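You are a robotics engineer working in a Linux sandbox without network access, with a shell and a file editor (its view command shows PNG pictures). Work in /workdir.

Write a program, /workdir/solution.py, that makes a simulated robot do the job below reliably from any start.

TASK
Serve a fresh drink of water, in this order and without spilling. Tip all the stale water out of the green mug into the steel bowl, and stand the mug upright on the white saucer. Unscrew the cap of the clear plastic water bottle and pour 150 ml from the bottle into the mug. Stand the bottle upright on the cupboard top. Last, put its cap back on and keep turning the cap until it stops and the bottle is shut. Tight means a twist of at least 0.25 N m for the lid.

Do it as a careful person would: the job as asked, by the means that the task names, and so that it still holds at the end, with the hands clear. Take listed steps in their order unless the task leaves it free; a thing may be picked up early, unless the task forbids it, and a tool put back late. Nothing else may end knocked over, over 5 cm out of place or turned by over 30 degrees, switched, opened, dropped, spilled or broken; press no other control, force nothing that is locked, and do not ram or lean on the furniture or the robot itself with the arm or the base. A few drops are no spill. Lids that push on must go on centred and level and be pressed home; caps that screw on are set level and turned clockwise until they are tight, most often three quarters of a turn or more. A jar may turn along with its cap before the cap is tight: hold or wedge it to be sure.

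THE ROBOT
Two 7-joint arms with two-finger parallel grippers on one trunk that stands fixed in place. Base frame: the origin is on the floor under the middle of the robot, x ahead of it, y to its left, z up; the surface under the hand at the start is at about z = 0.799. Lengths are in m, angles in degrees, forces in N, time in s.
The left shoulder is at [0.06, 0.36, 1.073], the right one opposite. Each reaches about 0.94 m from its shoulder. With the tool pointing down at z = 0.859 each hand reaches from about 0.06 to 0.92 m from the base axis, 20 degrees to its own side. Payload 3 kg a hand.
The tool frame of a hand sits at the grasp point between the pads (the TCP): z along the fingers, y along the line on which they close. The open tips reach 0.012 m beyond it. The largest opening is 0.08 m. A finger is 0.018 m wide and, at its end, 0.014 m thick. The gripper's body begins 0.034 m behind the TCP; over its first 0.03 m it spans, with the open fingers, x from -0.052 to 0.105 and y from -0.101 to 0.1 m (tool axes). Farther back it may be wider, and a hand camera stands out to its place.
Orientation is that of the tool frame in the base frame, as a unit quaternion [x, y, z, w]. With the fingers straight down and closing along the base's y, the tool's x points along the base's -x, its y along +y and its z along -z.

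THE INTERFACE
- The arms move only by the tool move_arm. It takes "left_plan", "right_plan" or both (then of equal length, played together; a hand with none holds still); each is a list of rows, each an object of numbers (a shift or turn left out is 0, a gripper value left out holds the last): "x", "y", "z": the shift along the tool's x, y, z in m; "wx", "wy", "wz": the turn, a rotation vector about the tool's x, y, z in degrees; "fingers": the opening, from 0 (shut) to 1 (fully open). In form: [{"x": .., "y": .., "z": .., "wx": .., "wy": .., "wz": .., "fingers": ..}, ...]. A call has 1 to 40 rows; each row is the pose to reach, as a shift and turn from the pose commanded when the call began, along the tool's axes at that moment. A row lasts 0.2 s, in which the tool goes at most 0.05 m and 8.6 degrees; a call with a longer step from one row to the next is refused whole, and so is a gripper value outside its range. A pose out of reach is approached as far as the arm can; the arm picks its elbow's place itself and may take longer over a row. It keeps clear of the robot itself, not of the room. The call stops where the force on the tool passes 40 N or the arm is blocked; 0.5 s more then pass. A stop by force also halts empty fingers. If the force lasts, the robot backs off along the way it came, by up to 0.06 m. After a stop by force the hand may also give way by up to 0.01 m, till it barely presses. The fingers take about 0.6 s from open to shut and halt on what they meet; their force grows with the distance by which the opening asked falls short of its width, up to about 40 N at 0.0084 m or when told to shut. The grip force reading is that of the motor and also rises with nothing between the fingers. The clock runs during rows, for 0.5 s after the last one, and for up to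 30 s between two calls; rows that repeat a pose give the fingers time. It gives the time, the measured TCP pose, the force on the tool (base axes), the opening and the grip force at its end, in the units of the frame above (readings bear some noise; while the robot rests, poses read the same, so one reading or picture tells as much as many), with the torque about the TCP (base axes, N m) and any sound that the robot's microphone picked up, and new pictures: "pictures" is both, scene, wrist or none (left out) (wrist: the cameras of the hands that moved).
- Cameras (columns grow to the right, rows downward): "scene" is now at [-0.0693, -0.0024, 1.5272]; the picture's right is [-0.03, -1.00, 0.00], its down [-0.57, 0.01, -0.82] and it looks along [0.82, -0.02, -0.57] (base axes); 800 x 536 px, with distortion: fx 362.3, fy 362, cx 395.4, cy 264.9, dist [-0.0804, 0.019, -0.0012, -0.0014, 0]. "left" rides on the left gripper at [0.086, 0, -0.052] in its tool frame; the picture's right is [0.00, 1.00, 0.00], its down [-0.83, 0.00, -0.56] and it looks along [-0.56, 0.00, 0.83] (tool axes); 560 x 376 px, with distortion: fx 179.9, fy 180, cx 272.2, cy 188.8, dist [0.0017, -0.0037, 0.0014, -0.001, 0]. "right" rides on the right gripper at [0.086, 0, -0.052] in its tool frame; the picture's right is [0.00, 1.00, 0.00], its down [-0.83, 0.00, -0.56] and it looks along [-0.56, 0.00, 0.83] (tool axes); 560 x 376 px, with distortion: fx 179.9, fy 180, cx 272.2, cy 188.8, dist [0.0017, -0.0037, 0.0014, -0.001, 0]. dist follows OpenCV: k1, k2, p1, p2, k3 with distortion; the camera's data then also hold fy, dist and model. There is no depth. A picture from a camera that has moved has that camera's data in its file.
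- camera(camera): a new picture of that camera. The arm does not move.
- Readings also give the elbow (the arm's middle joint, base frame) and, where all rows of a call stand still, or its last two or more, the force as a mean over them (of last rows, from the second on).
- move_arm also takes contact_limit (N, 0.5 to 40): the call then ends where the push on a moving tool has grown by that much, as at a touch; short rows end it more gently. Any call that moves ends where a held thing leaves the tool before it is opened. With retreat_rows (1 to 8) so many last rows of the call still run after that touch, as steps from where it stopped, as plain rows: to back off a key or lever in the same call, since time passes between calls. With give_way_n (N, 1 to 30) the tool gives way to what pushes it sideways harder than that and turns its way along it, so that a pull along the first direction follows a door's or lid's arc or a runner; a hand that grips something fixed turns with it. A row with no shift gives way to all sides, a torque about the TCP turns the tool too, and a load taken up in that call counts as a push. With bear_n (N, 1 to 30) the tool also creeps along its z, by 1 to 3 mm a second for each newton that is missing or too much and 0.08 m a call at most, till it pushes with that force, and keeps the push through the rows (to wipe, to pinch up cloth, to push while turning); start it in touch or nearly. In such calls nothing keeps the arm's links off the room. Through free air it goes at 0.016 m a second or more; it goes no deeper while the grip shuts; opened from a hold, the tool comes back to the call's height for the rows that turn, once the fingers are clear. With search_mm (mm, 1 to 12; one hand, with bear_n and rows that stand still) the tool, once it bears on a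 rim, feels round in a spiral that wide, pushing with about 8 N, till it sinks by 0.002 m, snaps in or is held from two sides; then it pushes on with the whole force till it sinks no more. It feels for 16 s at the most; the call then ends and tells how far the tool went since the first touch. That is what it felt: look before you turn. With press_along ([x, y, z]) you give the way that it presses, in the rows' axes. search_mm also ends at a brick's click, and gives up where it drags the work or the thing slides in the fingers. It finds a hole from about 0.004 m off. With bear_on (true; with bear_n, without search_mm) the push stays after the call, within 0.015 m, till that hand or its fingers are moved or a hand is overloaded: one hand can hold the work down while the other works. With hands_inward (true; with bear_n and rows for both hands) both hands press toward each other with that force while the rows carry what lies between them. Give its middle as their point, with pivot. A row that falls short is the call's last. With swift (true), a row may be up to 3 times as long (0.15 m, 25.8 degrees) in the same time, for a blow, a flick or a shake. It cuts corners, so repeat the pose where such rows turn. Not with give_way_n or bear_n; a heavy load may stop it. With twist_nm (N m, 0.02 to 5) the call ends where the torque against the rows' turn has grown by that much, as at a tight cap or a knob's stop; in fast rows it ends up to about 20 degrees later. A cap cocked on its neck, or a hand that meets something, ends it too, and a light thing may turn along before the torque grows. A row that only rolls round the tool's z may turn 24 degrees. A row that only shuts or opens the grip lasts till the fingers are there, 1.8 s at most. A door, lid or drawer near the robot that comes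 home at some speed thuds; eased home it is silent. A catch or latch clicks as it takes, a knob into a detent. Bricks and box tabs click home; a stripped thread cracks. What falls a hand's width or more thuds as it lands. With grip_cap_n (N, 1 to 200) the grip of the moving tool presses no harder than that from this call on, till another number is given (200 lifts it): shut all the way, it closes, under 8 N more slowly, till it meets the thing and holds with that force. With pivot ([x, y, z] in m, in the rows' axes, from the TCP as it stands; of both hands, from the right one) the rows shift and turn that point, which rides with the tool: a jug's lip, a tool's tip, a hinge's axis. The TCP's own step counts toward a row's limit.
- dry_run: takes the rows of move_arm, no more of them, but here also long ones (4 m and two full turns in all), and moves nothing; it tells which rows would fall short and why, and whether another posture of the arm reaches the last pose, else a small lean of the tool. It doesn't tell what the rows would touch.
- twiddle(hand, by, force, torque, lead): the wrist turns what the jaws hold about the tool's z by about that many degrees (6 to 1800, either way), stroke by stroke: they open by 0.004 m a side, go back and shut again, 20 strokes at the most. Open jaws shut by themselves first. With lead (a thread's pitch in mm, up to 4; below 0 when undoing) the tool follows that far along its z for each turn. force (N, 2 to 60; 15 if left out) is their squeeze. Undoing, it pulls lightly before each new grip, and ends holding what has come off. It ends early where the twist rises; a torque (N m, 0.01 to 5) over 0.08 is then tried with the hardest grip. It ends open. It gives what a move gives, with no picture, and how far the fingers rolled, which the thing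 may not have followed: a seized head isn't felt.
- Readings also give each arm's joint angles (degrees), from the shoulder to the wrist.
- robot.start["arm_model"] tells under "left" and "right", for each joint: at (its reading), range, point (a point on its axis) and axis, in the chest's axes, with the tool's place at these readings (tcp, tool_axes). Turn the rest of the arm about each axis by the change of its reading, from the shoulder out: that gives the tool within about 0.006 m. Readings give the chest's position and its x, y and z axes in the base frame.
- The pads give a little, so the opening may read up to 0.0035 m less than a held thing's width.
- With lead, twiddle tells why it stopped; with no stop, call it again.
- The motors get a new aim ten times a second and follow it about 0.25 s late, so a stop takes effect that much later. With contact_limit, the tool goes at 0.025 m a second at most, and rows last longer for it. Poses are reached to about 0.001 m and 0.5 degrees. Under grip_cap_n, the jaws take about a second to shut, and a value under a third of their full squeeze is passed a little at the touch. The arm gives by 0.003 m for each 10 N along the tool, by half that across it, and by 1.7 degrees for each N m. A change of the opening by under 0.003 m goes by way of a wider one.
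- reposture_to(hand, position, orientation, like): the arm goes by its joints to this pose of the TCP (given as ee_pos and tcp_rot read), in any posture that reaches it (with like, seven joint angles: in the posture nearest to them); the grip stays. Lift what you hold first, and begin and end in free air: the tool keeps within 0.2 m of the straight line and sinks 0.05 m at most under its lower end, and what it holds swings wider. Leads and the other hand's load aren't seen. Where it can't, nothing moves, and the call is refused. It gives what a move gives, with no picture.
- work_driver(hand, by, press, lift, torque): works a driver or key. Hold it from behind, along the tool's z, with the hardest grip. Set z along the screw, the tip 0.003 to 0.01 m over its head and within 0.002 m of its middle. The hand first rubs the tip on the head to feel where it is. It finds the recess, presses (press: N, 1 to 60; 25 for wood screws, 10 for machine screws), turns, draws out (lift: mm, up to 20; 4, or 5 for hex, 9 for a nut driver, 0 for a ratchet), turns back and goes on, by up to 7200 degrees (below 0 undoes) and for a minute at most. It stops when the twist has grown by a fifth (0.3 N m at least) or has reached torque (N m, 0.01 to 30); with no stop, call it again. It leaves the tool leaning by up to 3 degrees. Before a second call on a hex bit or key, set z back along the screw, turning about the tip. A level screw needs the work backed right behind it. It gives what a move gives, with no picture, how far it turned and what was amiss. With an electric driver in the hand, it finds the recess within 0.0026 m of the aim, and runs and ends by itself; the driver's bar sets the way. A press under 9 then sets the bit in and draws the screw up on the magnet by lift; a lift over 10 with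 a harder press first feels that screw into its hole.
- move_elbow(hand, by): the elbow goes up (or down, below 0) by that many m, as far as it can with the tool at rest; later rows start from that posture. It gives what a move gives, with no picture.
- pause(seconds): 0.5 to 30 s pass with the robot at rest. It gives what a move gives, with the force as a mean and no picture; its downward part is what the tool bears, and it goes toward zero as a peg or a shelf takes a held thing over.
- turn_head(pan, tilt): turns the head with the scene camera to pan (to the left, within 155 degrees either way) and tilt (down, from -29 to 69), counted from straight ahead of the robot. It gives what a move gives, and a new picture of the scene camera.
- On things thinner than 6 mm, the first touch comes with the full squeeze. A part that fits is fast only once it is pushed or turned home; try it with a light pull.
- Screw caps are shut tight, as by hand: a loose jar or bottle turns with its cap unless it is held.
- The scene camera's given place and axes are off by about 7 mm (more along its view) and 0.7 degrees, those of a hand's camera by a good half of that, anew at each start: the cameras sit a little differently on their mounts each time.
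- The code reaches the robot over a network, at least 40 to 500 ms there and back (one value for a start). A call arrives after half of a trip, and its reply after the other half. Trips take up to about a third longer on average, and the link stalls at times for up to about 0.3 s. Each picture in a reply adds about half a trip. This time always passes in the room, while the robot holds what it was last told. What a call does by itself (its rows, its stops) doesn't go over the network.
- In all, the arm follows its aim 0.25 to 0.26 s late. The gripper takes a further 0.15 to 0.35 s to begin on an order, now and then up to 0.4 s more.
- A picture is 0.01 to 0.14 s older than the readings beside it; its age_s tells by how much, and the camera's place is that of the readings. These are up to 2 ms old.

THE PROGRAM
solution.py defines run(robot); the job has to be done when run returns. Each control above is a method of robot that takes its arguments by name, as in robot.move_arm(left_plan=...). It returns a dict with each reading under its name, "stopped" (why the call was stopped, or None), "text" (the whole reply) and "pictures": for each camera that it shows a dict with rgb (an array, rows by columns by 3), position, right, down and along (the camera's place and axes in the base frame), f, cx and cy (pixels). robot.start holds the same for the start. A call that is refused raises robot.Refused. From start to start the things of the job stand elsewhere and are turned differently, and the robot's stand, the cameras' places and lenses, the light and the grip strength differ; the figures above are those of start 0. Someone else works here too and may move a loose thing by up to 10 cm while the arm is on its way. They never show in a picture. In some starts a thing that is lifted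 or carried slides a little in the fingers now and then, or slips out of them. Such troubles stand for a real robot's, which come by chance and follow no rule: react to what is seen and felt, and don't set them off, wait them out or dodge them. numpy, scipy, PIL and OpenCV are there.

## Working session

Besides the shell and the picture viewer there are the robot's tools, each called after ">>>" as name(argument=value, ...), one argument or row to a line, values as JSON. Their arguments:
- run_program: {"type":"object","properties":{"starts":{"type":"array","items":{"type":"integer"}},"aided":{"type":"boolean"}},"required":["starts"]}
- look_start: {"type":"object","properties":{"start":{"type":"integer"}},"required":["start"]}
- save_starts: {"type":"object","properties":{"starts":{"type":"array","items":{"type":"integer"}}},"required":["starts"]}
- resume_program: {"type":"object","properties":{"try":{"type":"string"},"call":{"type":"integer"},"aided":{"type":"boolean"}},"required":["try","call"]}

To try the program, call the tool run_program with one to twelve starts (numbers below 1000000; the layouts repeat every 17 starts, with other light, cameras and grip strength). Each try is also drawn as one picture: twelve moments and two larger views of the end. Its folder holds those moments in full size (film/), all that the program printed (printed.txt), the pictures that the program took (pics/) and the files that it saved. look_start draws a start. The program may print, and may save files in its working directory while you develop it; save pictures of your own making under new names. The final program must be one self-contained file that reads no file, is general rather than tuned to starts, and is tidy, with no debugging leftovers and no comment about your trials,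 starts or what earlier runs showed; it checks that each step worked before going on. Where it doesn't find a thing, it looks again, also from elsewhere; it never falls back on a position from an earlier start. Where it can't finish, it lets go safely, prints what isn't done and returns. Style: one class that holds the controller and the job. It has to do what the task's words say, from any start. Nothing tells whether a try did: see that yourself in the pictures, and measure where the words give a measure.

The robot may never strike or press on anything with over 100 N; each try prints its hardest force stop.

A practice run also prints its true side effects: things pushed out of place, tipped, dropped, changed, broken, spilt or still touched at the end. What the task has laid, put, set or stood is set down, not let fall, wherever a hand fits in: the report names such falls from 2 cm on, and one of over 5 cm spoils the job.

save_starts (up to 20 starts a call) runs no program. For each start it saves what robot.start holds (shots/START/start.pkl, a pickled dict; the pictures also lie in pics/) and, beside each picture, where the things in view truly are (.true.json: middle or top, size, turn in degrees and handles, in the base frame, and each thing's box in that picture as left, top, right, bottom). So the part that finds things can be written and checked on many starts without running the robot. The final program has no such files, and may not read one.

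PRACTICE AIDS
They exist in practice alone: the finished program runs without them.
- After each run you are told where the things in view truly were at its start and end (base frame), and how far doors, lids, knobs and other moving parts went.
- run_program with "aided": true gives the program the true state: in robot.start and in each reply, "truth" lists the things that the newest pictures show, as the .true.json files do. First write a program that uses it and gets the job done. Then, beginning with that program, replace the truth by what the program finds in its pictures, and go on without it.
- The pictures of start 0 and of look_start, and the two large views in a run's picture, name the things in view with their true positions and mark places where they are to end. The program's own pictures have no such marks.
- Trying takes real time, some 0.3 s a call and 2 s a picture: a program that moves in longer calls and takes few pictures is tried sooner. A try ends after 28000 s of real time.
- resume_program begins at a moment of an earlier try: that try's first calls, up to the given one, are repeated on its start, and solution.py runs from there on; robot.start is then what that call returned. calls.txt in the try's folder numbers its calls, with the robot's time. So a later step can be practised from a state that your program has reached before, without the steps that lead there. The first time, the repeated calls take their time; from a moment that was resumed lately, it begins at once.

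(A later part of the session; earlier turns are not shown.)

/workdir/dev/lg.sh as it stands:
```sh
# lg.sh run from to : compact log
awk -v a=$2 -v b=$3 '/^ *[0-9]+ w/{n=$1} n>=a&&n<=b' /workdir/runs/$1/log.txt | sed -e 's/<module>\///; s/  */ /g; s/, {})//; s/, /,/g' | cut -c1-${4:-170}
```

>>> run_program(
  starts=[40,41,42,43,44,45,46,47,48,49,50],
  aided=true,
)

```text
start 40: the program ran to its end; ended at 611 s after 155 calls; force stops 0; side effects: none; picture: runs/010_start40/film.png
truly, at the start (base frame, m): mug middle [0.609, 0.262, 0.847], turned 95.0 degrees; steel bowl middle [0.864, 0.054, 0.835], turned 92.0 degrees; saucer middle [0.656, 0.031, 0.81], turned -119.0 degrees; water bottle middle [0.619, 0.402, 0.906], turned 132.0 degrees; cupboard top top [0.791, -0.1, 0.8], turned -90.0 degrees; lid middle [0.619, 0.402, 1.01], turned 132.0 degrees; kettle lid middle [0.832, 0.344, 1.015], turned to -0.0 degrees (shut 0.0, open 82.0); box lid middle [0.711, -0.27, 0.897], turned -90.0 degrees
truly, at the end (base frame, m): mug middle [0.666, 0.042, 0.854], turned 42.0 degrees; steel bowl middle [0.864, 0.054, 0.835], turned 92.0 degrees; saucer middle [0.656, 0.031, 0.81], turned -119.0 degrees; water bottle middle [0.622, 0.159, 0.906], turned 113.0 degrees; cupboard top top [0.791, -0.1, 0.8], turned -90.0 degrees; kettle lid middle [0.832, 0.344, 1.015], turned to -0.0 degrees (shut 0.0, open 82.0); box lid middle [0.711, -0.27, 0.897], turned -90.0 degrees; surface cleaner bottle trigger middle [0.911, -0.564, 1.025], turned to -0.0 degrees (shut 0.0, open 20.0); kettle middle [0.831, 0.316, 0.914], turned -90.0 degrees; lid middle [0.622, 0.159, 1.01], turned -140.0 degrees; gift box middle [0.711, -0.27, 0.848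], turned -90.0 degrees; kettle base plug middle [1.008, 0.44, 0.94], turned -90.0 degrees; kettle switch middle [0.735, 0.292, 0.838], turned to 0.0 degrees (shut 0.0, open 14.0); tongs middle [0.844, -0.295, 0.815], turned -90.0 degrees; kettle base middle [0.831, 0.348, 0.811], turned -90.0 degrees; sponge middle [0.911, -0.43, 0.816]
truly, parts that move: kettle lid turns from 0 (shut) to 82 (open) degrees: -0 at the start, -0 to -0 on the way, -0 at the end; dial turns from 0 (shut) to 355 (open) degrees: 0 at the start, 0 to 0 on the way, 0 at the end; kettle switch turns from 0 (shut) to 14 (open) degrees: 0 at the start, 0 to 0 on the way, 0 at the end; left cupboard door turns from 0 (shut) to 108 (open) degrees: 0 at the start, 0 to 0 on the way, 0 at the end; surface cleaner bottle trigger turns from 0 (shut) to 20 (open) degrees: -0 at the start, -0 to -0 on the way, -0 at the end

start 41: the program ran to its end; ended at 618 s after 158 calls; force stops 0; side effects: none; picture: runs/010_start41/film.png
truly, at the start (base frame, m): mug middle [0.643, 0.203, 0.847], turned 171.0 degrees; steel bowl middle [0.911, -0.002, 0.835], turned -56.0 degrees; saucer middle [0.657, -0.133, 0.81], turned 180.0 degrees; water bottle middle [0.615, 0.096, 0.906], turned 160.0 degrees; cupboard top top [0.791, -0.15, 0.8], turned -90.0 degrees; lid middle [0.615, 0.096, 1.01], turned 160.0 degrees; kettle lid middle [0.832, 0.295, 1.015], turned to -0.0 degrees (shut 0.0, open 82.0); box lid middle [0.711, -0.32, 0.897], turned -90.0 degrees; kettle switch middle [0.734, 0.242, 0.838], turned to 0.0 degrees (shut 0.0, open 14.0); kettle middle [0.831, 0.267, 0.914], turned -90.0 degrees; gift box middle [0.711, -0.32, 0.848], turned -90.0 degrees
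truly, at the end (base frame, m): mug middle [0.676, -0.127, 0.854], turned 21.0 degrees; steel bowl middle [0.911, -0.002, 0.835], turned -56.0 degrees; saucer middle [0.657, -0.133, 0.81], turned 180.0 degrees; water bottle middle [0.647, 0.063, 0.906], turned 160.0 degrees; cupboard top top [0.791, -0.15, 0.8], turned -90.0 degrees; kettle lid middle [0.832, 0.295, 1.015], turned to -0.0 degrees (shut 0.0, open 82.0); box lid middle [0.711, -0.32, 0.897], turned -90.0 degrees; gift box middle [0.711, -0.32, 0.848], turned -90.0 degrees; surface cleaner bottle trigger middle [0.911, -0.613, 1.025], turned to -0.0 degrees (shut 0.0, open 20.0); kettle middle [0.831, 0.267, 0.914], turned -90.0 degrees; kettle base plug middle [1.008, 0.39, 0.94], turned -90.0 degrees; tongs middle [0.845, -0.345, 0.815], turned -90.0 degrees; kettle switch middle [0.734, 0.242, 0.838], turned to 0.0 degrees (shut 0.0, open 14.0); dial middle [0.921, -0.21, 0.848], turned to 0.0 degrees (shut 0.0, open 355.0); kettle base middle [0.831, 0.298, 0.811], turned -90.0 degrees; lid middle [0.647, 0.063, 1.01], turned -91.0 degrees
truly, parts that move: kettle lid turns from 0 (shut) to 82 (open) degrees: -0 at the start, -0 to -0 on the way, -0 at the end; kettle switch turns from 0 (shut) to 14 (open) degrees: 0 at the start, 0 to 0 on the way, 0 at the end; dial turns from 0 (shut) to 355 (open) degrees: 0 at the start, 0 to 0 on the way, 0 at the end; left cupboard door turns from 0 (shut) to 108 (open) degrees: 0 at the start, 0 to 0 on the way, 0 at the end; surface cleaner bottle trigger turns from 0 (shut) to 20 (open) degrees: -0 at the start, -0 to -0 on the way, -0 at the end

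start 42: the program ran to its end; ended at 855 s after 308 calls; force stops 0; side effects: water broken; picture: runs/010_start42/film.png
truly, at the start (base frame, m): mug middle [0.666, 0.012, 0.847], turned 144.0 degrees; steel bowl middle [0.917, -0.027, 0.835], turned -139.0 degrees; saucer middle [0.691, -0.158, 0.81], turned -90.0 degrees; water bottle middle [0.625, 0.348, 0.906], turned -17.0 degrees; cupboard top top [0.791, -0.15, 0.8], turned -90.0 degrees; lid middle [0.625, 0.348, 1.01], turned -18.0 degrees; kettle lid middle [0.832, 0.295, 1.015], turned to -0.0 degrees (shut 0.0, open 82.0); kettle middle [0.831, 0.267, 0.914], turned -90.0 degrees; kettle switch middle [0.734, 0.242, 0.838], turned to 0.0 degrees (shut 0.0, open 14.0); box lid middle [0.711, -0.32, 0.897], turned -90.0 degrees; kettle base middle [0.831, 0.298, 0.811], turned -90.0 degrees
truly, at the end (base frame, m): mug middle [0.709, -0.153, 0.854], turned 13.0 degrees; steel bowl middle [0.917, -0.027, 0.835], turned -139.0 degrees; saucer middle [0.691, -0.158, 0.81], turned -90.0 degrees; water bottle middle [0.648, 0.068, 0.906], turned -35.0 degrees; cupboard top top [0.791, -0.15, 0.8], turned -90.0 degrees; box lid middle [0.711, -0.319, 0.897], turned -90.0 degrees; kettle lid middle [0.832, 0.295, 1.015], turned to -0.0 degrees (shut 0.0, open 82.0); surface cleaner bottle trigger middle [0.911, -0.613, 1.025], turned to -0.0 degrees (shut 0.0, open 20.0); gift box middle [0.711, -0.32, 0.848], turned -90.0 degrees; lid middle [0.673, -0.444, 0.806], turned -179.0 degrees; kettle switch middle [0.734, 0.242, 0.838], turned to 0.0 degrees (shut 0.0, open 14.0); kettle middle [0.831, 0.267, 0.914], turned -90.0 degrees; dish cloth middle [0.723, -0.582, 0.801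]; tongs middle [0.845, -0.345, 0.815], turned -90.0 degrees; surface cleaner bottle middle [0.911, -0.65, 0.935], turned -90.0 degrees
truly, parts that move: kettle lid turns from 0 (shut) to 82 (open) degrees: -0 at the start, -0 to -0 on the way, -0 at the end; kettle switch turns from 0 (shut) to 14 (open) degrees: 0 at the start, 0 to 0 on the way, 0 at the end; dial turns from 0 (shut) to 355 (open) degrees: 0 at the start, 0 to 0 on the way, 0 at the end; left cupboard door turns from 0 (shut) to 108 (open) degrees: 0 at the start, 0 to 0 on the way, 0 at the end; surface cleaner bottle trigger turns from 0 (shut) to 20 (open) degrees: -0 at the start, -0 to -0 on the way, -0 at the end
Trouble: pause was refused: the controller broke the call off; the robot may have moved
Trouble: the fingers did not close on the bottle
Trouble: the fingers did not close on the bottle
Trouble: the fingers did not close on the bottle
Trouble: the fingers did not close on the bottle
Trouble: the fingers did not close on the bottle
Trouble: the fingers did not close on the bottle
Trouble: the fingers did not close on the bottle
Trouble: the fingers did not close on the bottle
Trouble: the fingers did not close on the bottle
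Not done: the drink is not poured; the bottle is not shut

start 43: the program ran to its end; ended at 655 s after 159 calls; force stops 0; side effects: none; picture: runs/010_start43/film.png
truly, at the start (base frame, m): mug middle [0.889, -0.114, 0.847], turned 4.0 degrees; steel bowl middle [0.868, 0.042, 0.835], turned -78.0 degrees; saucer middle [0.741, -0.158, 0.81], turned -90.0 degrees; water bottle middle [0.667, 0.197, 0.906], turned -103.0 degrees; cupboard top top [0.841, -0.15, 0.8], turned -90.0 degrees; lid middle [0.667, 0.197, 1.01], turned -103.0 degrees; box lid middle [0.761, -0.32, 0.897], turned -90.0 degrees; gift box middle [0.761, -0.32, 0.848], turned -90.0 degrees
truly, at the end (base frame, m): mug middle [0.755, -0.161, 0.854], turned -12.0 degrees; steel bowl middle [0.868, 0.042, 0.835], turned -78.0 degrees; saucer middle [0.741, -0.158, 0.81], turned -90.0 degrees; water bottle middle [0.697, -0.008, 0.906], turned -123.0 degrees; cupboard top top [0.841, -0.15, 0.8], turned -90.0 degrees; kettle lid middle [0.882, 0.294, 1.015], turned to -0.0 degrees (shut 0.0, open 82.0); box lid middle [0.761, -0.32, 0.897], turned -90.0 degrees; gift box middle [0.761, -0.32, 0.848], turned -90.0 degrees; lid middle [0.697, -0.008, 1.01], turned -36.0 degrees; kettle middle [0.881, 0.266, 0.914], turned -90.0 degrees; surface cleaner bottle trigger middle [0.961, -0.614, 1.025], turned to -0.0 degrees (shut 0.0, open 20.0); tongs middle [0.894, -0.345, 0.815], turned -90.0 degrees; kettle base plug middle [1.058, 0.39, 0.94], turned -90.0 degrees; kettle switch middle [0.785, 0.242, 0.838], turned to 0.0 degrees (shut 0.0, open 14.0)
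truly, parts that move: kettle lid turns from 0 (shut) to 82 (open) degrees: -0 at the start, -0 to -0 on the way, -0 at the end; kettle switch turns from 0 (shut) to 14 (open) degrees: 0 at the start, 0 to 0 on the way, 0 at the end; dial turns from 0 (shut) to 355 (open) degrees: 0 at the start, 0 to 0 on the way, 0 at the end; left cupboard door turns from 0 (shut) to 108 (open) degrees: 0 at the start, 0 to 0 on the way, 0 at the end; surface cleaner bottle trigger turns from 0 (shut) to 20 (open) degrees: -0 at the start, -0 to -0 on the way, -0 at the end

start 44: the program ran to its end; ended at 585 s after 156 calls; force stops 0; side effects: none; picture: runs/010_start44/film.png
truly, at the start (base frame, m): mug middle [0.634, 0.054, 0.847], turned -140.0 degrees; steel bowl middle [0.875, 0.016, 0.835], turned -177.0 degrees; saucer middle [0.647, -0.126, 0.81], turned -172.0 degrees; water bottle middle [0.661, 0.301, 0.906], turned -145.0 degrees; cupboard top top [0.791, -0.15, 0.8], turned -90.0 degrees; lid middle [0.661, 0.301, 1.01], turned -145.0 degrees; kettle lid middle [0.832, 0.295, 1.015], turned to -0.0 degrees (shut 0.0, open 82.0); box lid middle [0.711, -0.32, 0.897], turned -90.0 degrees; kettle switch middle [0.734, 0.242, 0.838], turned to 0.0 degrees (shut 0.0, open 14.0)
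truly, at the end (base frame, m): mug middle [0.665, -0.135, 0.854], turned -35.0 degrees; steel bowl middle [0.875, 0.016, 0.835], turned -177.0 degrees; saucer middle [0.647, -0.126, 0.81], turned -172.0 degrees; water bottle middle [0.648, 0.072, 0.906], turned -170.0 degrees; cupboard top top [0.791, -0.15, 0.8], turned -90.0 degrees; kettle lid middle [0.832, 0.295, 1.015], turned to -0.0 degrees (shut 0.0, open 82.0); box lid middle [0.711, -0.32, 0.897], turned -90.0 degrees; gift box middle [0.711, -0.32, 0.848], turned -90.0 degrees; surface cleaner bottle trigger middle [0.911, -0.613, 1.025], turned to -0.0 degrees (shut 0.0, open 20.0); kettle middle [0.831, 0.267, 0.914], turned -90.0 degrees; kettle base plug middle [1.008, 0.39, 0.94], turned -90.0 degrees; tongs middle [0.845, -0.345, 0.815], turned -90.0 degrees; kettle switch middle [0.734, 0.242, 0.838], turned to 0.0 degrees (shut 0.0, open 14.0); dial middle [0.921, -0.21, 0.848], turned to 0.0 degrees (shut 0.0, open 355.0); lid middle [0.648, 0.072, 1.01], turned -53.0 degrees; kettle base middle [0.831, 0.298, 0.811], turned -90.0 degrees
truly, parts that move: kettle lid turns from 0 (shut) to 82 (open) degrees: -0 at the start, -0 to -0 on the way, -0 at the end; kettle switch turns from 0 (shut) to 14 (open) degrees: 0 at the start, 0 to 0 on the way, 0 at the end; dial turns from 0 (shut) to 355 (open) degrees: 0 at the start, 0 to 0 on the way, 0 at the end; left cupboard door turns from 0 (shut) to 108 (open) degrees: 0 at the start, 0 to 0 on the way, 0 at the end; surface cleaner bottle trigger turns from 0 (shut) to 20 (open) degrees: -0 at the start, -0 to -0 on the way, -0 at the end

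start 45: the program ran to its end; ended at 970 s after 226 calls; force stops 0; side effects: none; picture: runs/010_start45/film.png
truly, at the start (base frame, m): mug middle [0.627, 0.046, 0.847], turned 14.0 degrees; steel bowl middle [0.879, 0.02, 0.835], turned -176.0 degrees; saucer middle [0.691, -0.108, 0.81], turned -90.0 degrees; water bottle middle [0.641, 0.29, 0.906], turned 92.0 degrees; cupboard top top [0.791, -0.1, 0.8], turned -90.0 degrees; lid middle [0.641, 0.29, 1.01], turned 92.0 degrees; box lid middle [0.711, -0.27, 0.897], turned -90.0 degrees; kettle lid middle [0.832, 0.344, 1.015], turned to -0.0 degrees (shut 0.0, open 82.0); kettle switch middle [0.735, 0.292, 0.838], turned to 0.0 degrees (shut 0.0, open 14.0); gift box middle [0.711, -0.27, 0.848], turned -90.0 degrees
truly, at the end (base frame, m): mug middle [0.708, -0.109, 0.854], turned -12.0 degrees; steel bowl middle [0.879, 0.02, 0.835], turned -176.0 degrees; saucer middle [0.691, -0.108, 0.81], turned -90.0 degrees; water bottle middle [0.647, 0.063, 0.906], turned 73.0 degrees; cupboard top top [0.791, -0.1, 0.8], turned -90.0 degrees; lid middle [0.647, 0.063, 1.01], turned 148.0 degrees; kettle lid middle [0.832, 0.344, 1.015], turned to -0.0 degrees (shut 0.0, open 82.0); box lid middle [0.711, -0.27, 0.897], turned -90.0 degrees; kettle middle [0.831, 0.316, 0.914], turned -90.0 degrees; gift box middle [0.711, -0.27, 0.848], turned -90.0 degrees; kettle switch middle [0.735, 0.292, 0.838], turned to 0.0 degrees (shut 0.0, open 14.0); tongs middle [0.844, -0.295, 0.815], turned -90.0 degrees; dial middle [0.921, -0.16, 0.848], turned to 0.0 degrees (shut 0.0, open 355.0); surface cleaner bottle trigger middle [0.911, -0.564, 1.025], turned to -0.0 degrees (shut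 0.0, open 20.0); kitchen timer middle [0.921, -0.16, 0.817], turned -90.0 degrees; kettle base middle [0.831, 0.348, 0.811], turned -90.0 degrees
truly, parts that move: kettle lid turns from 0 (shut) to 82 (open) degrees: -0 at the start, -0 to -0 on the way, -0 at the end; kettle switch turns from 0 (shut) to 14 (open) degrees: 0 at the start, 0 to 0 on the way, 0 at the end; dial turns from 0 (shut) to 355 (open) degrees: 0 at the start, 0 to 0 on the way, 0 at the end; left cupboard door turns from 0 (shut) to 108 (open) degrees: 0 at the start, 0 to 0 on the way, 0 at the end; surface cleaner bottle trigger turns from 0 (shut) to 20 (open) degrees: -0 at the start, -0 to -0 on the way, -0 at the end
Trouble: pause was refused: the controller broke the call off; the robot may have moved

start 46: the program ran to its end; ended at 852 s after 195 calls; force stops 0; side effects: none; picture: runs/010_start46/film.png
truly, at the start (base frame, m): mug middle [0.675, -0.022, 0.847], turned 76.0 degrees; steel bowl middle [0.955, -0.116, 0.835], turned -96.0 degrees; saucer middle [0.769, -0.185, 0.81], turned 84.0 degrees; water bottle middle [0.722, 0.326, 0.906], turned -39.0 degrees; cupboard top top [0.841, -0.2, 0.8], turned -90.0 degrees; lid middle [0.722, 0.326, 1.01], turned -39.0 degrees; kettle lid middle [0.882, 0.244, 1.015], turned to -0.0 degrees (shut 0.0, open 82.0); box lid middle [0.761, -0.37, 0.897], turned -90.0 degrees; kettle switch middle [0.785, 0.192, 0.838], turned to 0.0 degrees (shut 0.0, open 14.0)
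truly, at the end (base frame, m): mug middle [0.782, -0.171, 0.854], turned 43.0 degrees; steel bowl middle [0.955, -0.116, 0.835], turned -96.0 degrees; saucer middle [0.769, -0.185, 0.81], turned 84.0 degrees; water bottle middle [0.695, -0.009, 0.906], turned -74.0 degrees; cupboard top top [0.841, -0.2, 0.8], turned -90.0 degrees; kettle lid middle [0.882, 0.244, 1.015], turned to -0.0 degrees (shut 0.0, open 82.0); lid middle [0.695, -0.009, 1.01], turned 27.0 degrees; box lid middle [0.761, -0.37, 0.897], turned -90.0 degrees; kettle middle [0.881, 0.216, 0.914], turned -90.0 degrees; kettle switch middle [0.785, 0.192, 0.838], turned to 0.0 degrees (shut 0.0, open 14.0); gift box middle [0.761, -0.37, 0.848], turned -90.0 degrees; kettle base middle [0.881, 0.248, 0.811], turned -90.0 degrees; dial middle [0.971, -0.26, 0.848], turned to 0.0 degrees (shut 0.0, open 355.0); kettle base plug middle [1.058, 0.34, 0.94], turned -90.0 degrees; tongs middle [0.894, -0.395, 0.815], turned -90.0 degrees
truly, parts that move: kettle lid turns from 0 (shut) to 82 (open) degrees: -0 at the start, -0 to -0 on the way, -0 at the end; kettle switch turns from 0 (shut) to 14 (open) degrees: 0 at the start, 0 to 0 on the way, 0 at the end; dial turns from 0 (shut) to 355 (open) degrees: 0 at the start, 0 to 0 on the way, 0 at the end; left cupboard door turns from 0 (shut) to 108 (open) degrees: 0 at the start, 0 to 0 on the way, 0 at the end; surface cleaner bottle trigger turns from 0 (shut) to 20 (open) degrees: -0 at the start, -0 to -0 on the way, -0 at the end
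Trouble: pause was refused: the controller broke the call off; the robot may have moved

start 47: the program ran to its end; ended at 531 s after 135 calls; force stops 0; side effects: water tipped; picture: runs/010_start47/film.png
truly, at the start (base frame, m): mug middle [0.692, 0.008, 0.847], turned 47.0 degrees; steel bowl middle [0.91, -0.056, 0.835], turned -165.0 degrees; saucer middle [0.667, -0.206, 0.81], turned 180.0 degrees; water bottle middle [0.607, 0.159, 0.906], turned 10.0 degrees; cupboard top top [0.791, -0.2, 0.8], turned -90.0 degrees; lid middle [0.607, 0.159, 1.01], turned 10.0 degrees; kettle lid middle [0.832, 0.244, 1.015], turned to -0.0 degrees (shut 0.0, open 82.0); kettle switch middle [0.735, 0.192, 0.838], turned to 0.0 degrees (shut 0.0, open 14.0); kettle middle [0.831, 0.216, 0.914], turned -90.0 degrees; box lid middle [0.711, -0.37, 0.897], turned -90.0 degrees; kettle base middle [0.831, 0.248, 0.811], turned -90.0 degrees; gift box middle [0.711, -0.37, 0.848], turned -90.0 degrees; kettle base plug middle [1.008, 0.34, 0.94], turned -90.0 degrees
truly, at the end (base frame, m): mug middle [0.681, -0.197, 0.854], turned 34.0 degrees; steel bowl middle [0.91, -0.056, 0.835], turned -165.0 degrees; saucer middle [0.667, -0.206, 0.81], turned 180.0 degrees; water bottle middle [0.736, 0.143, 0.857], turned -83.0 degrees; cupboard top top [0.791, -0.2, 0.8], turned -90.0 degrees; kettle lid middle [0.832, 0.244, 1.015], turned to -0.0 degrees (shut 0.0, open 82.0); box lid middle [0.711, -0.37, 0.897], turned -90.0 degrees; gift box middle [0.711, -0.37, 0.848], turned -90.0 degrees; kettle base plug middle [1.008, 0.34, 0.94], turned -90.0 degrees; tongs middle [0.844, -0.395, 0.815], turned -90.0 degrees; kettle middle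 [0.831, 0.216, 0.914], turned -90.0 degrees; dial middle [0.921, -0.26, 0.848], turned to 0.0 degrees (shut 0.0, open 355.0); surface cleaner bottle trigger middle [0.911, -0.664, 1.025], turned to -0.0 degrees (shut 0.0, open 20.0); kitchen timer middle [0.921, -0.26, 0.817], turned -90.0 degrees
truly, parts that move: kettle lid turns from 0 (shut) to 82 (open) degrees: -0 at the start, -0 to -0 on the way, -0 at the end; kettle switch turns from 0 (shut) to 14 (open) degrees: 0 at the start, 0 to 0 on the way, 0 at the end; dial turns from 0 (shut) to 355 (open) degrees: 0 at the start, 0 to 0 on the way, 0 at the end; left cupboard door turns from 0 (shut) to 108 (open) degrees: 0 at the start, 0 to 0 on the way, 0 at the end; surface cleaner bottle trigger turns from 0 (shut) to 20 (open) degrees: -0 at the start, -0 to -0 on the way, -0 at the end

start 48: the program ran to its end; ended at 553 s after 155 calls; force stops 0; side effects: none; picture: runs/010_start48/film.png
truly, at the start (base frame, m): mug middle [0.735, 0.05, 0.847], turned -151.0 degrees; steel bowl middle [0.929, -0.056, 0.835], turned 1.0 degrees; saucer middle [0.689, -0.111, 0.81], turned -8.0 degrees; water bottle middle [0.667, 0.359, 0.906], turned 150.0 degrees; cupboard top top [0.841, -0.15, 0.8], turned -90.0 degrees; lid middle [0.667, 0.359, 1.01], turned 150.0 degrees; kettle lid middle [0.882, 0.295, 1.015], turned to -0.0 degrees (shut 0.0, open 82.0); box lid middle [0.761, -0.32, 0.897], turned -90.0 degrees; gift box middle [0.761, -0.32, 0.848], turned -90.0 degrees; kettle switch middle [0.784, 0.242, 0.838], turned to 0.0 degrees (shut 0.0, open 14.0)
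truly, at the end (base frame, m): mug middle [0.699, -0.125, 0.854], turned -42.0 degrees; steel bowl middle [0.929, -0.056, 0.835], turned 1.0 degrees; saucer middle [0.689, -0.111, 0.81], turned -8.0 degrees; water bottle middle [0.688, 0.027, 0.906], turned 131.0 degrees; cupboard top top [0.841, -0.15, 0.8], turned -90.0 degrees; kettle lid middle [0.882, 0.295, 1.015], turned to -0.0 degrees (shut 0.0, open 82.0); box lid middle [0.761, -0.32, 0.897], turned -90.0 degrees; gift box middle [0.761, -0.32, 0.848], turned -90.0 degrees; kettle middle [0.881, 0.267, 0.914], turned -90.0 degrees; surface cleaner bottle trigger middle [0.961, -0.613, 1.025], turned to -0.0 degrees (shut 0.0, open 20.0); lid middle [0.688, 0.027, 1.01], turned -147.0 degrees; tongs middle [0.895, -0.345, 0.815], turned -90.0 degrees; kettle base plug middle [1.058, 0.39, 0.94], turned -90.0 degrees; kettle switch middle [0.784, 0.242, 0.838], turned to 0.0 degrees (shut 0.0, open 14.0)
truly, parts that move: kettle lid turns from 0 (shut) to 82 (open) degrees: -0 at the start, -0 to -0 on the way, -0 at the end; kettle switch turns from 0 (shut) to 14 (open) degrees: 0 at the start, 0 to 0 on the way, 0 at the end; dial turns from 0 (shut) to 355 (open) degrees: 0 at the start, 0 to 0 on the way, 0 at the end; left cupboard door turns from 0 (shut) to 108 (open) degrees: 0 at the start, 0 to 0 on the way, 0 at the end; surface cleaner bottle trigger turns from 0 (shut) to 20 (open) degrees: -0 at the start, -0 to -0 on the way, -0 at the end

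start 49: the program ran to its end; ended at 655 s after 158 calls; force stops 0; side effects: none; picture: runs/010_start49/film.png
truly, at the start (base frame, m): mug middle [0.712, 0.029, 0.847], turned 150.0 degrees; steel bowl middle [0.91, -0.004, 0.835], turned 180.0 degrees; saucer middle [0.691, -0.158, 0.81], turned -90.0 degrees; water bottle middle [0.603, 0.137, 0.906], turned 87.0 degrees; cupboard top top [0.791, -0.15, 0.8], turned -90.0 degrees; lid middle [0.603, 0.137, 1.01], turned 87.0 degrees; kettle lid middle [0.832, 0.295, 1.015], turned to -0.0 degrees (shut 0.0, open 82.0); box lid middle [0.711, -0.32, 0.897], turned -90.0 degrees; kettle switch middle [0.734, 0.242, 0.838], turned to 0.0 degrees (shut 0.0, open 14.0)
truly, at the end (base frame, m): mug middle [0.706, -0.156, 0.854], turned 13.0 degrees; steel bowl middle [0.91, -0.004, 0.835], turned 180.0 degrees; saucer middle [0.691, -0.158, 0.81], turned -90.0 degrees; water bottle middle [0.646, 0.064, 0.906], turned 85.0 degrees; cupboard top top [0.791, -0.15, 0.8], turned -90.0 degrees; kettle lid middle [0.832, 0.295, 1.015], turned to -0.0 degrees (shut 0.0, open 82.0); box lid middle [0.711, -0.32, 0.897], turned -90.0 degrees; gift box middle [0.711, -0.32, 0.848], turned -90.0 degrees; surface cleaner bottle trigger middle [0.911, -0.613, 1.025], turned to -0.0 degrees (shut 0.0, open 20.0); kettle middle [0.831, 0.267, 0.914], turned -90.0 degrees; kettle base plug middle [1.008, 0.39, 0.94], turned -90.0 degrees; tongs middle [0.845, -0.345, 0.815], turned -90.0 degrees; kettle switch middle [0.734, 0.242, 0.838], turned to 0.0 degrees (shut 0.0, open 14.0); dial middle [0.921, -0.21, 0.848], turned to 0.0 degrees (shut 0.0, open 355.0); kettle base middle [0.831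, 0.298, 0.811], turned -90.0 degrees; lid middle [0.646, 0.064, 1.01], turned -163.0 degrees
truly, parts that move: kettle lid turns from 0 (shut) to 82 (open) degrees: -0 at the start, -0 to -0 on the way, -0 at the end; kettle switch turns from 0 (shut) to 14 (open) degrees: 0 at the start, 0 to 0 on the way, 0 at the end; dial turns from 0 (shut) to 355 (open) degrees: 0 at the start, 0 to 0 on the way, 0 at the end; left cupboard door turns from 0 (shut) to 108 (open) degrees: 0 at the start, 0 to 0 on the way, 0 at the end; surface cleaner bottle trigger turns from 0 (shut) to 20 (open) degrees: -0 at the start, -0 to -0 on the way, -0 at the end

start 50: the program ran to its end; ended at 956 s after 305 calls; force stops 0; side effects: water/cap is still touched; gift box lid is still touched; picture: runs/010_start50/film.png
truly, at the start (base frame, m): mug middle [0.642, 0.022, 0.847], turned -88.0 degrees; steel bowl middle [0.926, 0.008, 0.835], turned 59.0 degrees; saucer middle [0.716, -0.136, 0.81], turned 88.0 degrees; water bottle middle [0.622, 0.137, 0.906], turned 176.0 degrees; cupboard top top [0.791, -0.15, 0.8], turned -90.0 degrees; lid middle [0.622, 0.137, 1.01], turned 176.0 degrees; box lid middle [0.711, -0.32, 0.897], turned -90.0 degrees; gift box middle [0.711, -0.32, 0.848], turned -90.0 degrees; kettle lid middle [0.832, 0.294, 1.015], turned to -0.0 degrees (shut 0.0, open 82.0)
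truly, at the end (base frame, m): mug middle [0.729, -0.15, 0.854], turned -43.0 degrees; steel bowl middle [0.926, 0.008, 0.835], turned 59.0 degrees; saucer middle [0.716, -0.136, 0.81], turned 88.0 degrees; water bottle middle [0.641, 0.062, 0.906], turned 175.0 degrees; lid middle [0.684, -0.437, 0.842], turned 31.0 degrees; gift box middle [0.712, -0.321, 0.849], turned -90.0 degrees; box lid middle [0.712, -0.323, 0.9], turned -90.0 degrees; dish cloth middle [0.723, -0.582, 0.801]; tongs middle [0.844, -0.345, 0.815], turned -90.0 degrees; sponge middle [0.911, -0.48, 0.816]; surface cleaner bottle middle [0.911, -0.65, 0.935], turned -90.0 degrees; dial middle [0.921, -0.21, 0.848], turned to 0.0 degrees (shut 0.0, open 355.0); kitchen timer middle [0.921, -0.21, 0.817], turned -90.0 degrees; surface cleaner bottle trigger middle [0.911, -0.614, 1.025], turned to -0.0 degrees (shut 0.0, open 20.0); kettle switch middle [0.735, 0.242, 0.838], turned to 0.0 degrees (shut 0.0, open 14.0); kettle middle [0.831, 0.266, 0.914], turned -90.0 degrees
truly, parts that move: kettle lid turns from 0 (shut) to 82 (open) degrees: -0 at the start, -0 to -0 on the way, -0 at the end; dial turns from 0 (shut) to 355 (open) degrees: 0 at the start, 0 to 0 on the way, 0 at the end; kettle switch turns from 0 (shut) to 14 (open) degrees: 0 at the start, 0 to 0 on the way, 0 at the end; surface cleaner bottle trigger turns from 0 (shut) to 20 (open) degrees: -0 at the start, -0 to -0 on the way, -0 at the end; left cupboard door turns from 0 (shut) to 108 (open) degrees: 0 at the start, 0 to 0 on the way, 0 at the end
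Trouble: the mug has slid too far in the fingers
Trouble: the fingers did not close on the bottle
Trouble: the fingers did not close on the bottle
Trouble: the fingers did not close on the bottle
Trouble: the fingers did not close on the bottle
Trouble: the fingers did not close on the bottle
Trouble: the fingers did not close on the bottle
Trouble: the fingers did not close on the bottle
Trouble: the fingers did not close on the bottle
Trouble: the fingers did not close on the bottle
Trouble: the cap did not come to stand
Not done: the bottle is not shut
```

```bash
cd /workdir/dev; bash lg.sh 010_start47 110 135 200 | grep -v "^ \(steel\|saucer\|mug\)" | cut -c1-170
```

```text
110 w3273 t 467.7 pause fill_mug/stand_bottle/weigh 30 L[-0.06,-0.02,-2.63] R[0.01,0.02,-0.11] lean 0.59 est 150.4
111 w3299 t 472.3 move_arm stand_bottle/put_down/carry l p[0.6428,0.0771,0.8959] q[-5,33,22,126,140,64,5] F[-0.9,-0.1,-2.9] w0.0572
 water bottle ([0.646,0.073,0.932],-5.0,2
112 w3311 t 475.1 move_arm stand_bottle/put_down/set_down l p[0.6425,0.0764,0.8717] q[-5,37,22,124,140,66,3] F[-0.2,-0.9,-3.1] w0.0572 STOP stopped in row 11 (left hand):
 water bottle ([0.646,0.072,0.908],-6.0,2
113 w3315 t 475.8 move_arm stand_bottle/put_down/set_down l p[0.6426,0.0763,0.8713] q[-5,37,22,124,140,66,3] F[0.0,0.3,-2.1] w0.0572
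 water bottle ([0.646,0.072,0.907],-6.0,2
114 w3333 t 477.0 move_arm stand_bottle/stand_bottle/grip l p[0.6425,0.0764,0.8704] q[-5,37,22,124,140,66,3] F[-0.2,0.8,-0.8] w0.0799
 water bottle ([0.644,0.074,0.907],-4.0,0
115 w3342 t 477.8 move_arm fill_mug/stand_bottle/stand_bottle l p[0.6425,0.0764,0.8705] q[-5,37,22,124,140,66,3] F[0.2,0.3,0.3] w0.0799
 water bottle ([0.644,0.074,0.906],-4.0,0
116 w3366 t 479.6 move_arm stand_bottle/close/grip l p[0.6427,0.0765,0.8707] q[-5,37,22,124,140,66,3] F[0.6,0.1,3.8] w0.0571
117 w3386 t 483.3 reposture replace_cap/come_down/reposture r p[0.6049,0.0465,1.1996] q[4,33,51,64,-25,93,-196] F[-0.5,-0.6,-1.3] w0.0304
 lid ([0.605,0.047,1.194],30.0,0
118 w3402 t 486.3 move_arm replace_cap/come_down/travel r p[0.6436,0.0748,1.0546] q[7,43,46,70,-30,79,-194] F[0.2,0.1,0.2] w0.0304
 lid ([0.644,0.075,1.049],30.0,0
119 w3405 t 486.3 camera replace_cap/bottle_top 
120 w3410 t 487.5 move_arm replace_cap/seat_cap r p[0.645,0.0751,1.0354] q[7,44,46,72,-31,77,-194] F[0.3,0.4,-0.9] w0.0304
 lid ([0.645,0.075,1.03],30.0,0
121 w3427 t 490.4 move_arm replace_cap/seat_cap r p[0.6444,0.0744,1.0187] q[6,44,46,73,-31,75,-194] F[-0.4,-0.5,0.1] w0.0304 STOP stopped in row 10 (right hand): the forc
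 water bottle ([0.645,0.075,0.907],-4.0,0
 lid ([0.645,0.075,1.013],30.0,0
122 w3444 t 491.7 move_arm replace_cap/lift_cap r p[0.645,0.0741,1.0194] q[6,44,46,73,-31,75,-194] F[0.1,0.3,-1.1] w0.0304 STOP stopped in row 4 (right hand): the force o
 water bottle ([0.645,0.074,0.907],-4.0,0
 lid ([0.645,0.075,1.014],30.0,0
123 w3461 t 492.5 move_arm replace_cap/lift_cap r p[0.644,0.0741,1.0194] q[6,44,46,73,-31,75,-194] F[1.1,0.1,0.1] w0.0304
 lid ([0.644,0.074,1.014],30.0,0
124 w3602 t 510.4 twiddle replace_cap/turn_tight r p[0.6438,0.0738,1.0173] q[30,36,9,75,-6,70,24] F[0.0,-0.1,0.4] w0.0477 STOP the twist at the wrist rose to the torque a
 water bottle ([0.645,0.074,0.908],-5.0,0
 lid ([0.645,0.074,1.011],119.0,0
125 w3605 t 511.5 move_arm free_hand/let_go/grip r p[0.6439,0.0738,1.0172] q[30,36,9,75,-6,70,24] F[0.0,0.5,1.0] w0.0594
126 w3610 t 513.1 move_arm clear_hands/free_hand/let_go r p[0.6434,0.0737,1.0766] q[30,35,9,68,-5,78,24] F[0.2,1.0,0.2] w0.0594
127 w3644 t 516.0 move_arm free_hand/rise/travel r p[0.6058,0.0451,1.2006] q[30,25,10,65,-4,90,23] F[0.5,0.4,0.3] w0.0594
128 w3681 t 519.2 reposture clear_hands/watch/reposture r p[0.7201,-0.3403,1.1998] q[-7,20,11,73,-4,88,-76] F[-0.3,0.5,-0.2] w0.0594
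129 w3693 t 520.4 move_arm free_hand/let_go/grip l p[0.6435,0.0761,0.8717] q[-5,37,22,124,140,66,3] F[0.0,-0.2,-2.2] w0.0799
 water bottle ([0.649,0.084,0.907],-15.0,1
 lid ([0.648,0.084,1.011],109.0,1
130 w3707 t 522.0 move_arm clear_hands/free_hand/let_go l p[0.6051,0.1223,0.8713] q[-9,32,20,134,136,71,3] F[-1.3,-0.4,-2.9] w0.0799
 water bottle ([0.61,0.13,0.907],-15.0,1
 lid ([0.609,0.13,1.011],109.0,1
131 w3758 t 526.4 move_arm free_hand/rise/travel l p[0.6044,0.1219,1.2007] q[-8,-13,24,134,131,48,44] F[-0.9,0.4,-2.9] w0.0799
 water bottle ([0.609,0.129,1.236],-15.0,1
 lid ([0.608,0.129,1.34],109.0,1
132 w3817 t 530.4 reposture clear_hands/watch/reposture l p[0.7199,0.4601,1.2] q[-19,22,14,70,-6,88,-86] F[0.1,-0.7,-0.9] w0.0799 | heard: thud
 water bottle ([0.736,0.143,0.857],-83.0,75
 lid ([0.835,0.16,0.885],68.0,75
133 w3820 t 530.4 camera clear_hands/survey 
134 w3824 t 530.4 camera clear_hands/survey 
135 w3829 t 530.4 camera clear_hands/survey 
```

```bash
cd /workdir/dev; bash lg.sh 010_start42 96 142 200 | grep -v "^ \(steel\|saucer\|mug\|lid\)" | cut -c1-150
```

```text
 96 w 843 t 206.3 camera lift/reseat/seat 
 97 w 849 t 208.1 pause fill_mug/lift/weigh 1 L[0.23,0.15,-4.04] R[0.12,-0.01,0.1] lean 0.11 est 0.0
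 98 w 925 t 238.7 pause fill_mug/weigh 30 L[0.0,-0.02,-4.16] R[0.0,-0.04,-0.05] lean 0.08 est 0.0
 99 w1013 t 269.2 pause fill_mug/weigh 30 L[-0.05,0.01,-4.16] R[-0.03,-0.03,-0.1] lean 0.08 est 0.0
100 w1025 t 273.6 move_arm fill_mug/carry_to/carry l p[0.5343,-0.2009,0.9179] q[20,41,25,108,138,53,9] F[1.2,-0.4,-4.5] w0.0577
 water bottle ([0.534,-0.2,0.922],-59.0,5
101 w1027 t 273.6 camera carry_to/undisturbed/look 
102 w1030 t 273.6 camera undisturbed/reseat/seat 
 water bottle ([0.534,-0.2,0.923],-59.0,5
103 w1048 t 279.9 move_arm _run_code/fill_mug l p[0.5498,-0.1964,0.9155] q[10,46,36,105,132,48,71] F[-0.3,0.6,-4.7] w0.0577
 water bottle ([0.553,-0.194,0.917],-72.0,64
104 w1049 t 279.9 camera fill_mug/undisturbed/look 
105 w1052 t 279.9 camera undisturbed/reseat/seat 
106 w1082 t 283.2 move_arm fill_mug/pour l p[0.5424,-0.1966,0.9195] q[8,46,38,106,133,47,80] F[0.8,0.1,-5.3] w0.0577
 water bottle ([0.546,-0.194,0.921],-74.0,74
107 w1100 t 288.8 pause fill_mug/pour/weigh 5 L[-0.1,0.09,-4.06] R[0.0,-0.01,-0.07] lean 75.11 est 0.0
 water bottle ([0.546,-0.194,0.921],-75.0,74
108 w1112 t 293.3 pause fill_mug/pour/weigh 4 L[-0.1,-0.06,-4.02] R[-0.1,-0.04,-0.01] lean 75.05 est 0.0
109 w1148 t 294.5 move_arm fill_mug/pour l p[0.5429,-0.1979,0.9208] q[8,46,39,106,133,47,82] F[-0.3,-0.6,-3.6] w0.0577
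 water bottle ([0.546,-0.195,0.922],-75.0,77
110 w1192 t 300.1 pause fill_mug/pour/weigh 5 L[0.03,0.0,-4.02] R[0.12,0.02,-0.1] lean 77.63 est 18.8
111 w1204 t 304.7 pause fill_mug/pour/weigh 4 L[0.01,-0.03,-4.05] R[0.03,-0.06,-0.12] lean 77.47 est 18.8
112 w1226 t 305.9 move_arm fill_mug/pour l p[0.5422,-0.1986,0.9219] q[8,46,39,106,133,47,84] F[0.3,-0.2,-4.2] w0.0577
 water bottle ([0.546,-0.196,0.923],-76.0,79
113 w1370 t 311.4 pause fill_mug/pour/weigh 5 L[0.0,0.13,-4.05] R[-0.09,-0.03,-0.12] lean 79.80 est 17.9
114 w1466 t 316.1 pause fill_mug/pour/weigh 4 L[0.02,0.03,-3.8] R[-0.17,0.08,-0.09] lean 79.80 est 17.9
115 w1495 t 317.2 move_arm fill_mug/pour l p[0.5408,-0.1974,0.9256] q[7,46,40,106,133,46,86] F[-0.4,0.4,-3.6] w0.0577
 water bottle ([0.544,-0.195,0.926],-77.0,82
116 w1713 t 322.8 pause fill_mug/pour/weigh 5 L[0.02,0.03,-3.52] R[-0.04,0.11,-0.08] lean 82.43 est 40.2
117 w1954 t 327.4 pause fill_mug/pour/weigh 4 L[-0.08,-0.09,-3.51] R[0.07,0.02,-0.09] lean 82.43 est 40.2
118 w2045 t 328.6 move_arm fill_mug/pour l p[0.5419,-0.198,0.9294] q[6,46,41,106,132,46,89] F[-0.9,-0.6,-3.0] w0.0577
 water bottle ([0.546,-0.196,0.93],-78.0,84
119 w2379 t 334.2 pause fill_mug/pour/weigh 5 L[-0.1,0.0,-3.1] R[0.02,0.13,-0.09] lean 84.85 est 69.1
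120 w2908 t 345.1 reposture clear_hands/watch/reposture r p[0.7201,-0.3399,1.2002] q[-38,29,57,72,-24,91,-66] F[0.5,-0.4,0.7] w0.0298
 water bottle ([0.546,-0.195,0.93],-78.0,84
121 w3018 t 348.3 move_arm clear_hands/free_hand/level l p[0.5417,-0.1981,0.9592] q[19,36,27,108,136,50,13] F[-0.7,-0.5,-2.0] w0.0577
 water bottle ([0.541,-0.197,0.963],-59.0,5
122 w3065 t 352.5 move_arm free_hand/put_down/carry l p[0.6464,0.073,0.9029] q[1,32,17,125,141,67,8] F[-2.0,-4.3,10.2] w0.0577
 water bottle ([0.645,0.074,0.907],-35.0,2
123 w3074 t 353.5 move_arm free_hand/put_down/set_down l p[0.6469,0.0735,0.903] q[1,32,17,125,142,67,8] F[0.2,0.2,-0.7] w0.0577 STOP stopped in row 2 
 water bottle ([0.646,0.075,0.907],-35.0,2
124 w3081 t 354.3 move_arm free_hand/put_down/set_down l p[0.6469,0.0735,0.9029] q[1,32,17,125,141,67,8] F[0.6,1.4,2.2] w0.0575
125 w3101 t 356.3 move_arm free_hand/let_go/grip l p[0.6465,0.0738,0.9033] q[1,32,17,125,141,67,8] F[-0.7,0.8,0.7] w0.0804
 water bottle ([0.643,0.075,0.907],-35.0,1
126 w3110 t 357.9 move_arm clear_hands/free_hand/let_go l p[0.6089,0.1191,0.8998] q[-3,27,15,135,138,73,8] F[0.2,0.2,0.8] w0.0804
 water bottle ([0.642,0.076,0.906],-35.0,0
127 w3129 t 362.1 move_arm free_hand/rise/travel l p[0.6085,0.1185,1.1999] q[-2,-12,18,133,130,48,43] F[-0.2,-0.4,0.7] w0.0804
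128 w3150 t 366.1 reposture clear_hands/watch/reposture l p[0.7202,0.4604,1.1993] q[-15,22,9,70,-4,88,-87] F[0.0,0.1,-0.5] w0.0804
129 w3153 t 366.1 camera clear_hands/survey 
130 w3156 t 366.1 camera clear_hands/survey 
131 w3161 t 366.1 camera clear_hands/survey 
132 w3182 t 371.8 reposture hold_bottle/watch/reposture r p[0.6699,-0.4409,1.2003] q[-57,17,59,86,-14,85,-78] F[0.3,-0.3,-0.8] w0.0298
133 w3200 t 376.4 reposture hold_bottle/take/reposture l p[0.6093,0.1175,1.2002] q[0,-12,17,133,131,46,43] F[0.5,0.5,-0.6] w0.0804
134 w3202 t 376.4 camera take/aim/look 
135 w3210 t 378.5 move_arm hold_bottle/take/travel l p[0.6074,0.1194,1.1001] q[-1,-3,16,138,137,55,30] F[-0.4,-0.1,0.4] w0.0804
136 w3212 t 378.5 camera take/aim/look 
137 w3260 t 388.9 move_arm hold_bottle/take/travel l p[0.605,0.1218,0.8707] q[-1,31,13,134,138,74,5] F[0.5,-1.1,0.4] w0.0804
138 w3268 t 388.9 camera take/aim/look 
139 w3273 t 390.0 move_arm fill_mug/hold_bottle/take l p[0.6132,0.1113,0.8694] q[0,32,13,132,139,72,6] F[-0.5,-0.5,-0.2] w0.0804
140 w3285 t 392.6 move_arm fill_mug/hold_bottle/take l p[0.6428,0.0769,0.8699] q[2,36,15,124,142,68,6] F[-0.5,-0.4,-0.9] w0.0804
141 w3293 t 394.3 move_arm take/close/grip l p[0.6429,0.0766,0.8704] q[2,36,15,124,142,68,6] F[-0.2,0.7,0.4] w0.0570
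 water bottle ([0.643,0.076,0.907],-35.0,0
142 w3296 t 394.3 camera hold_bottle/lift/seat 
```

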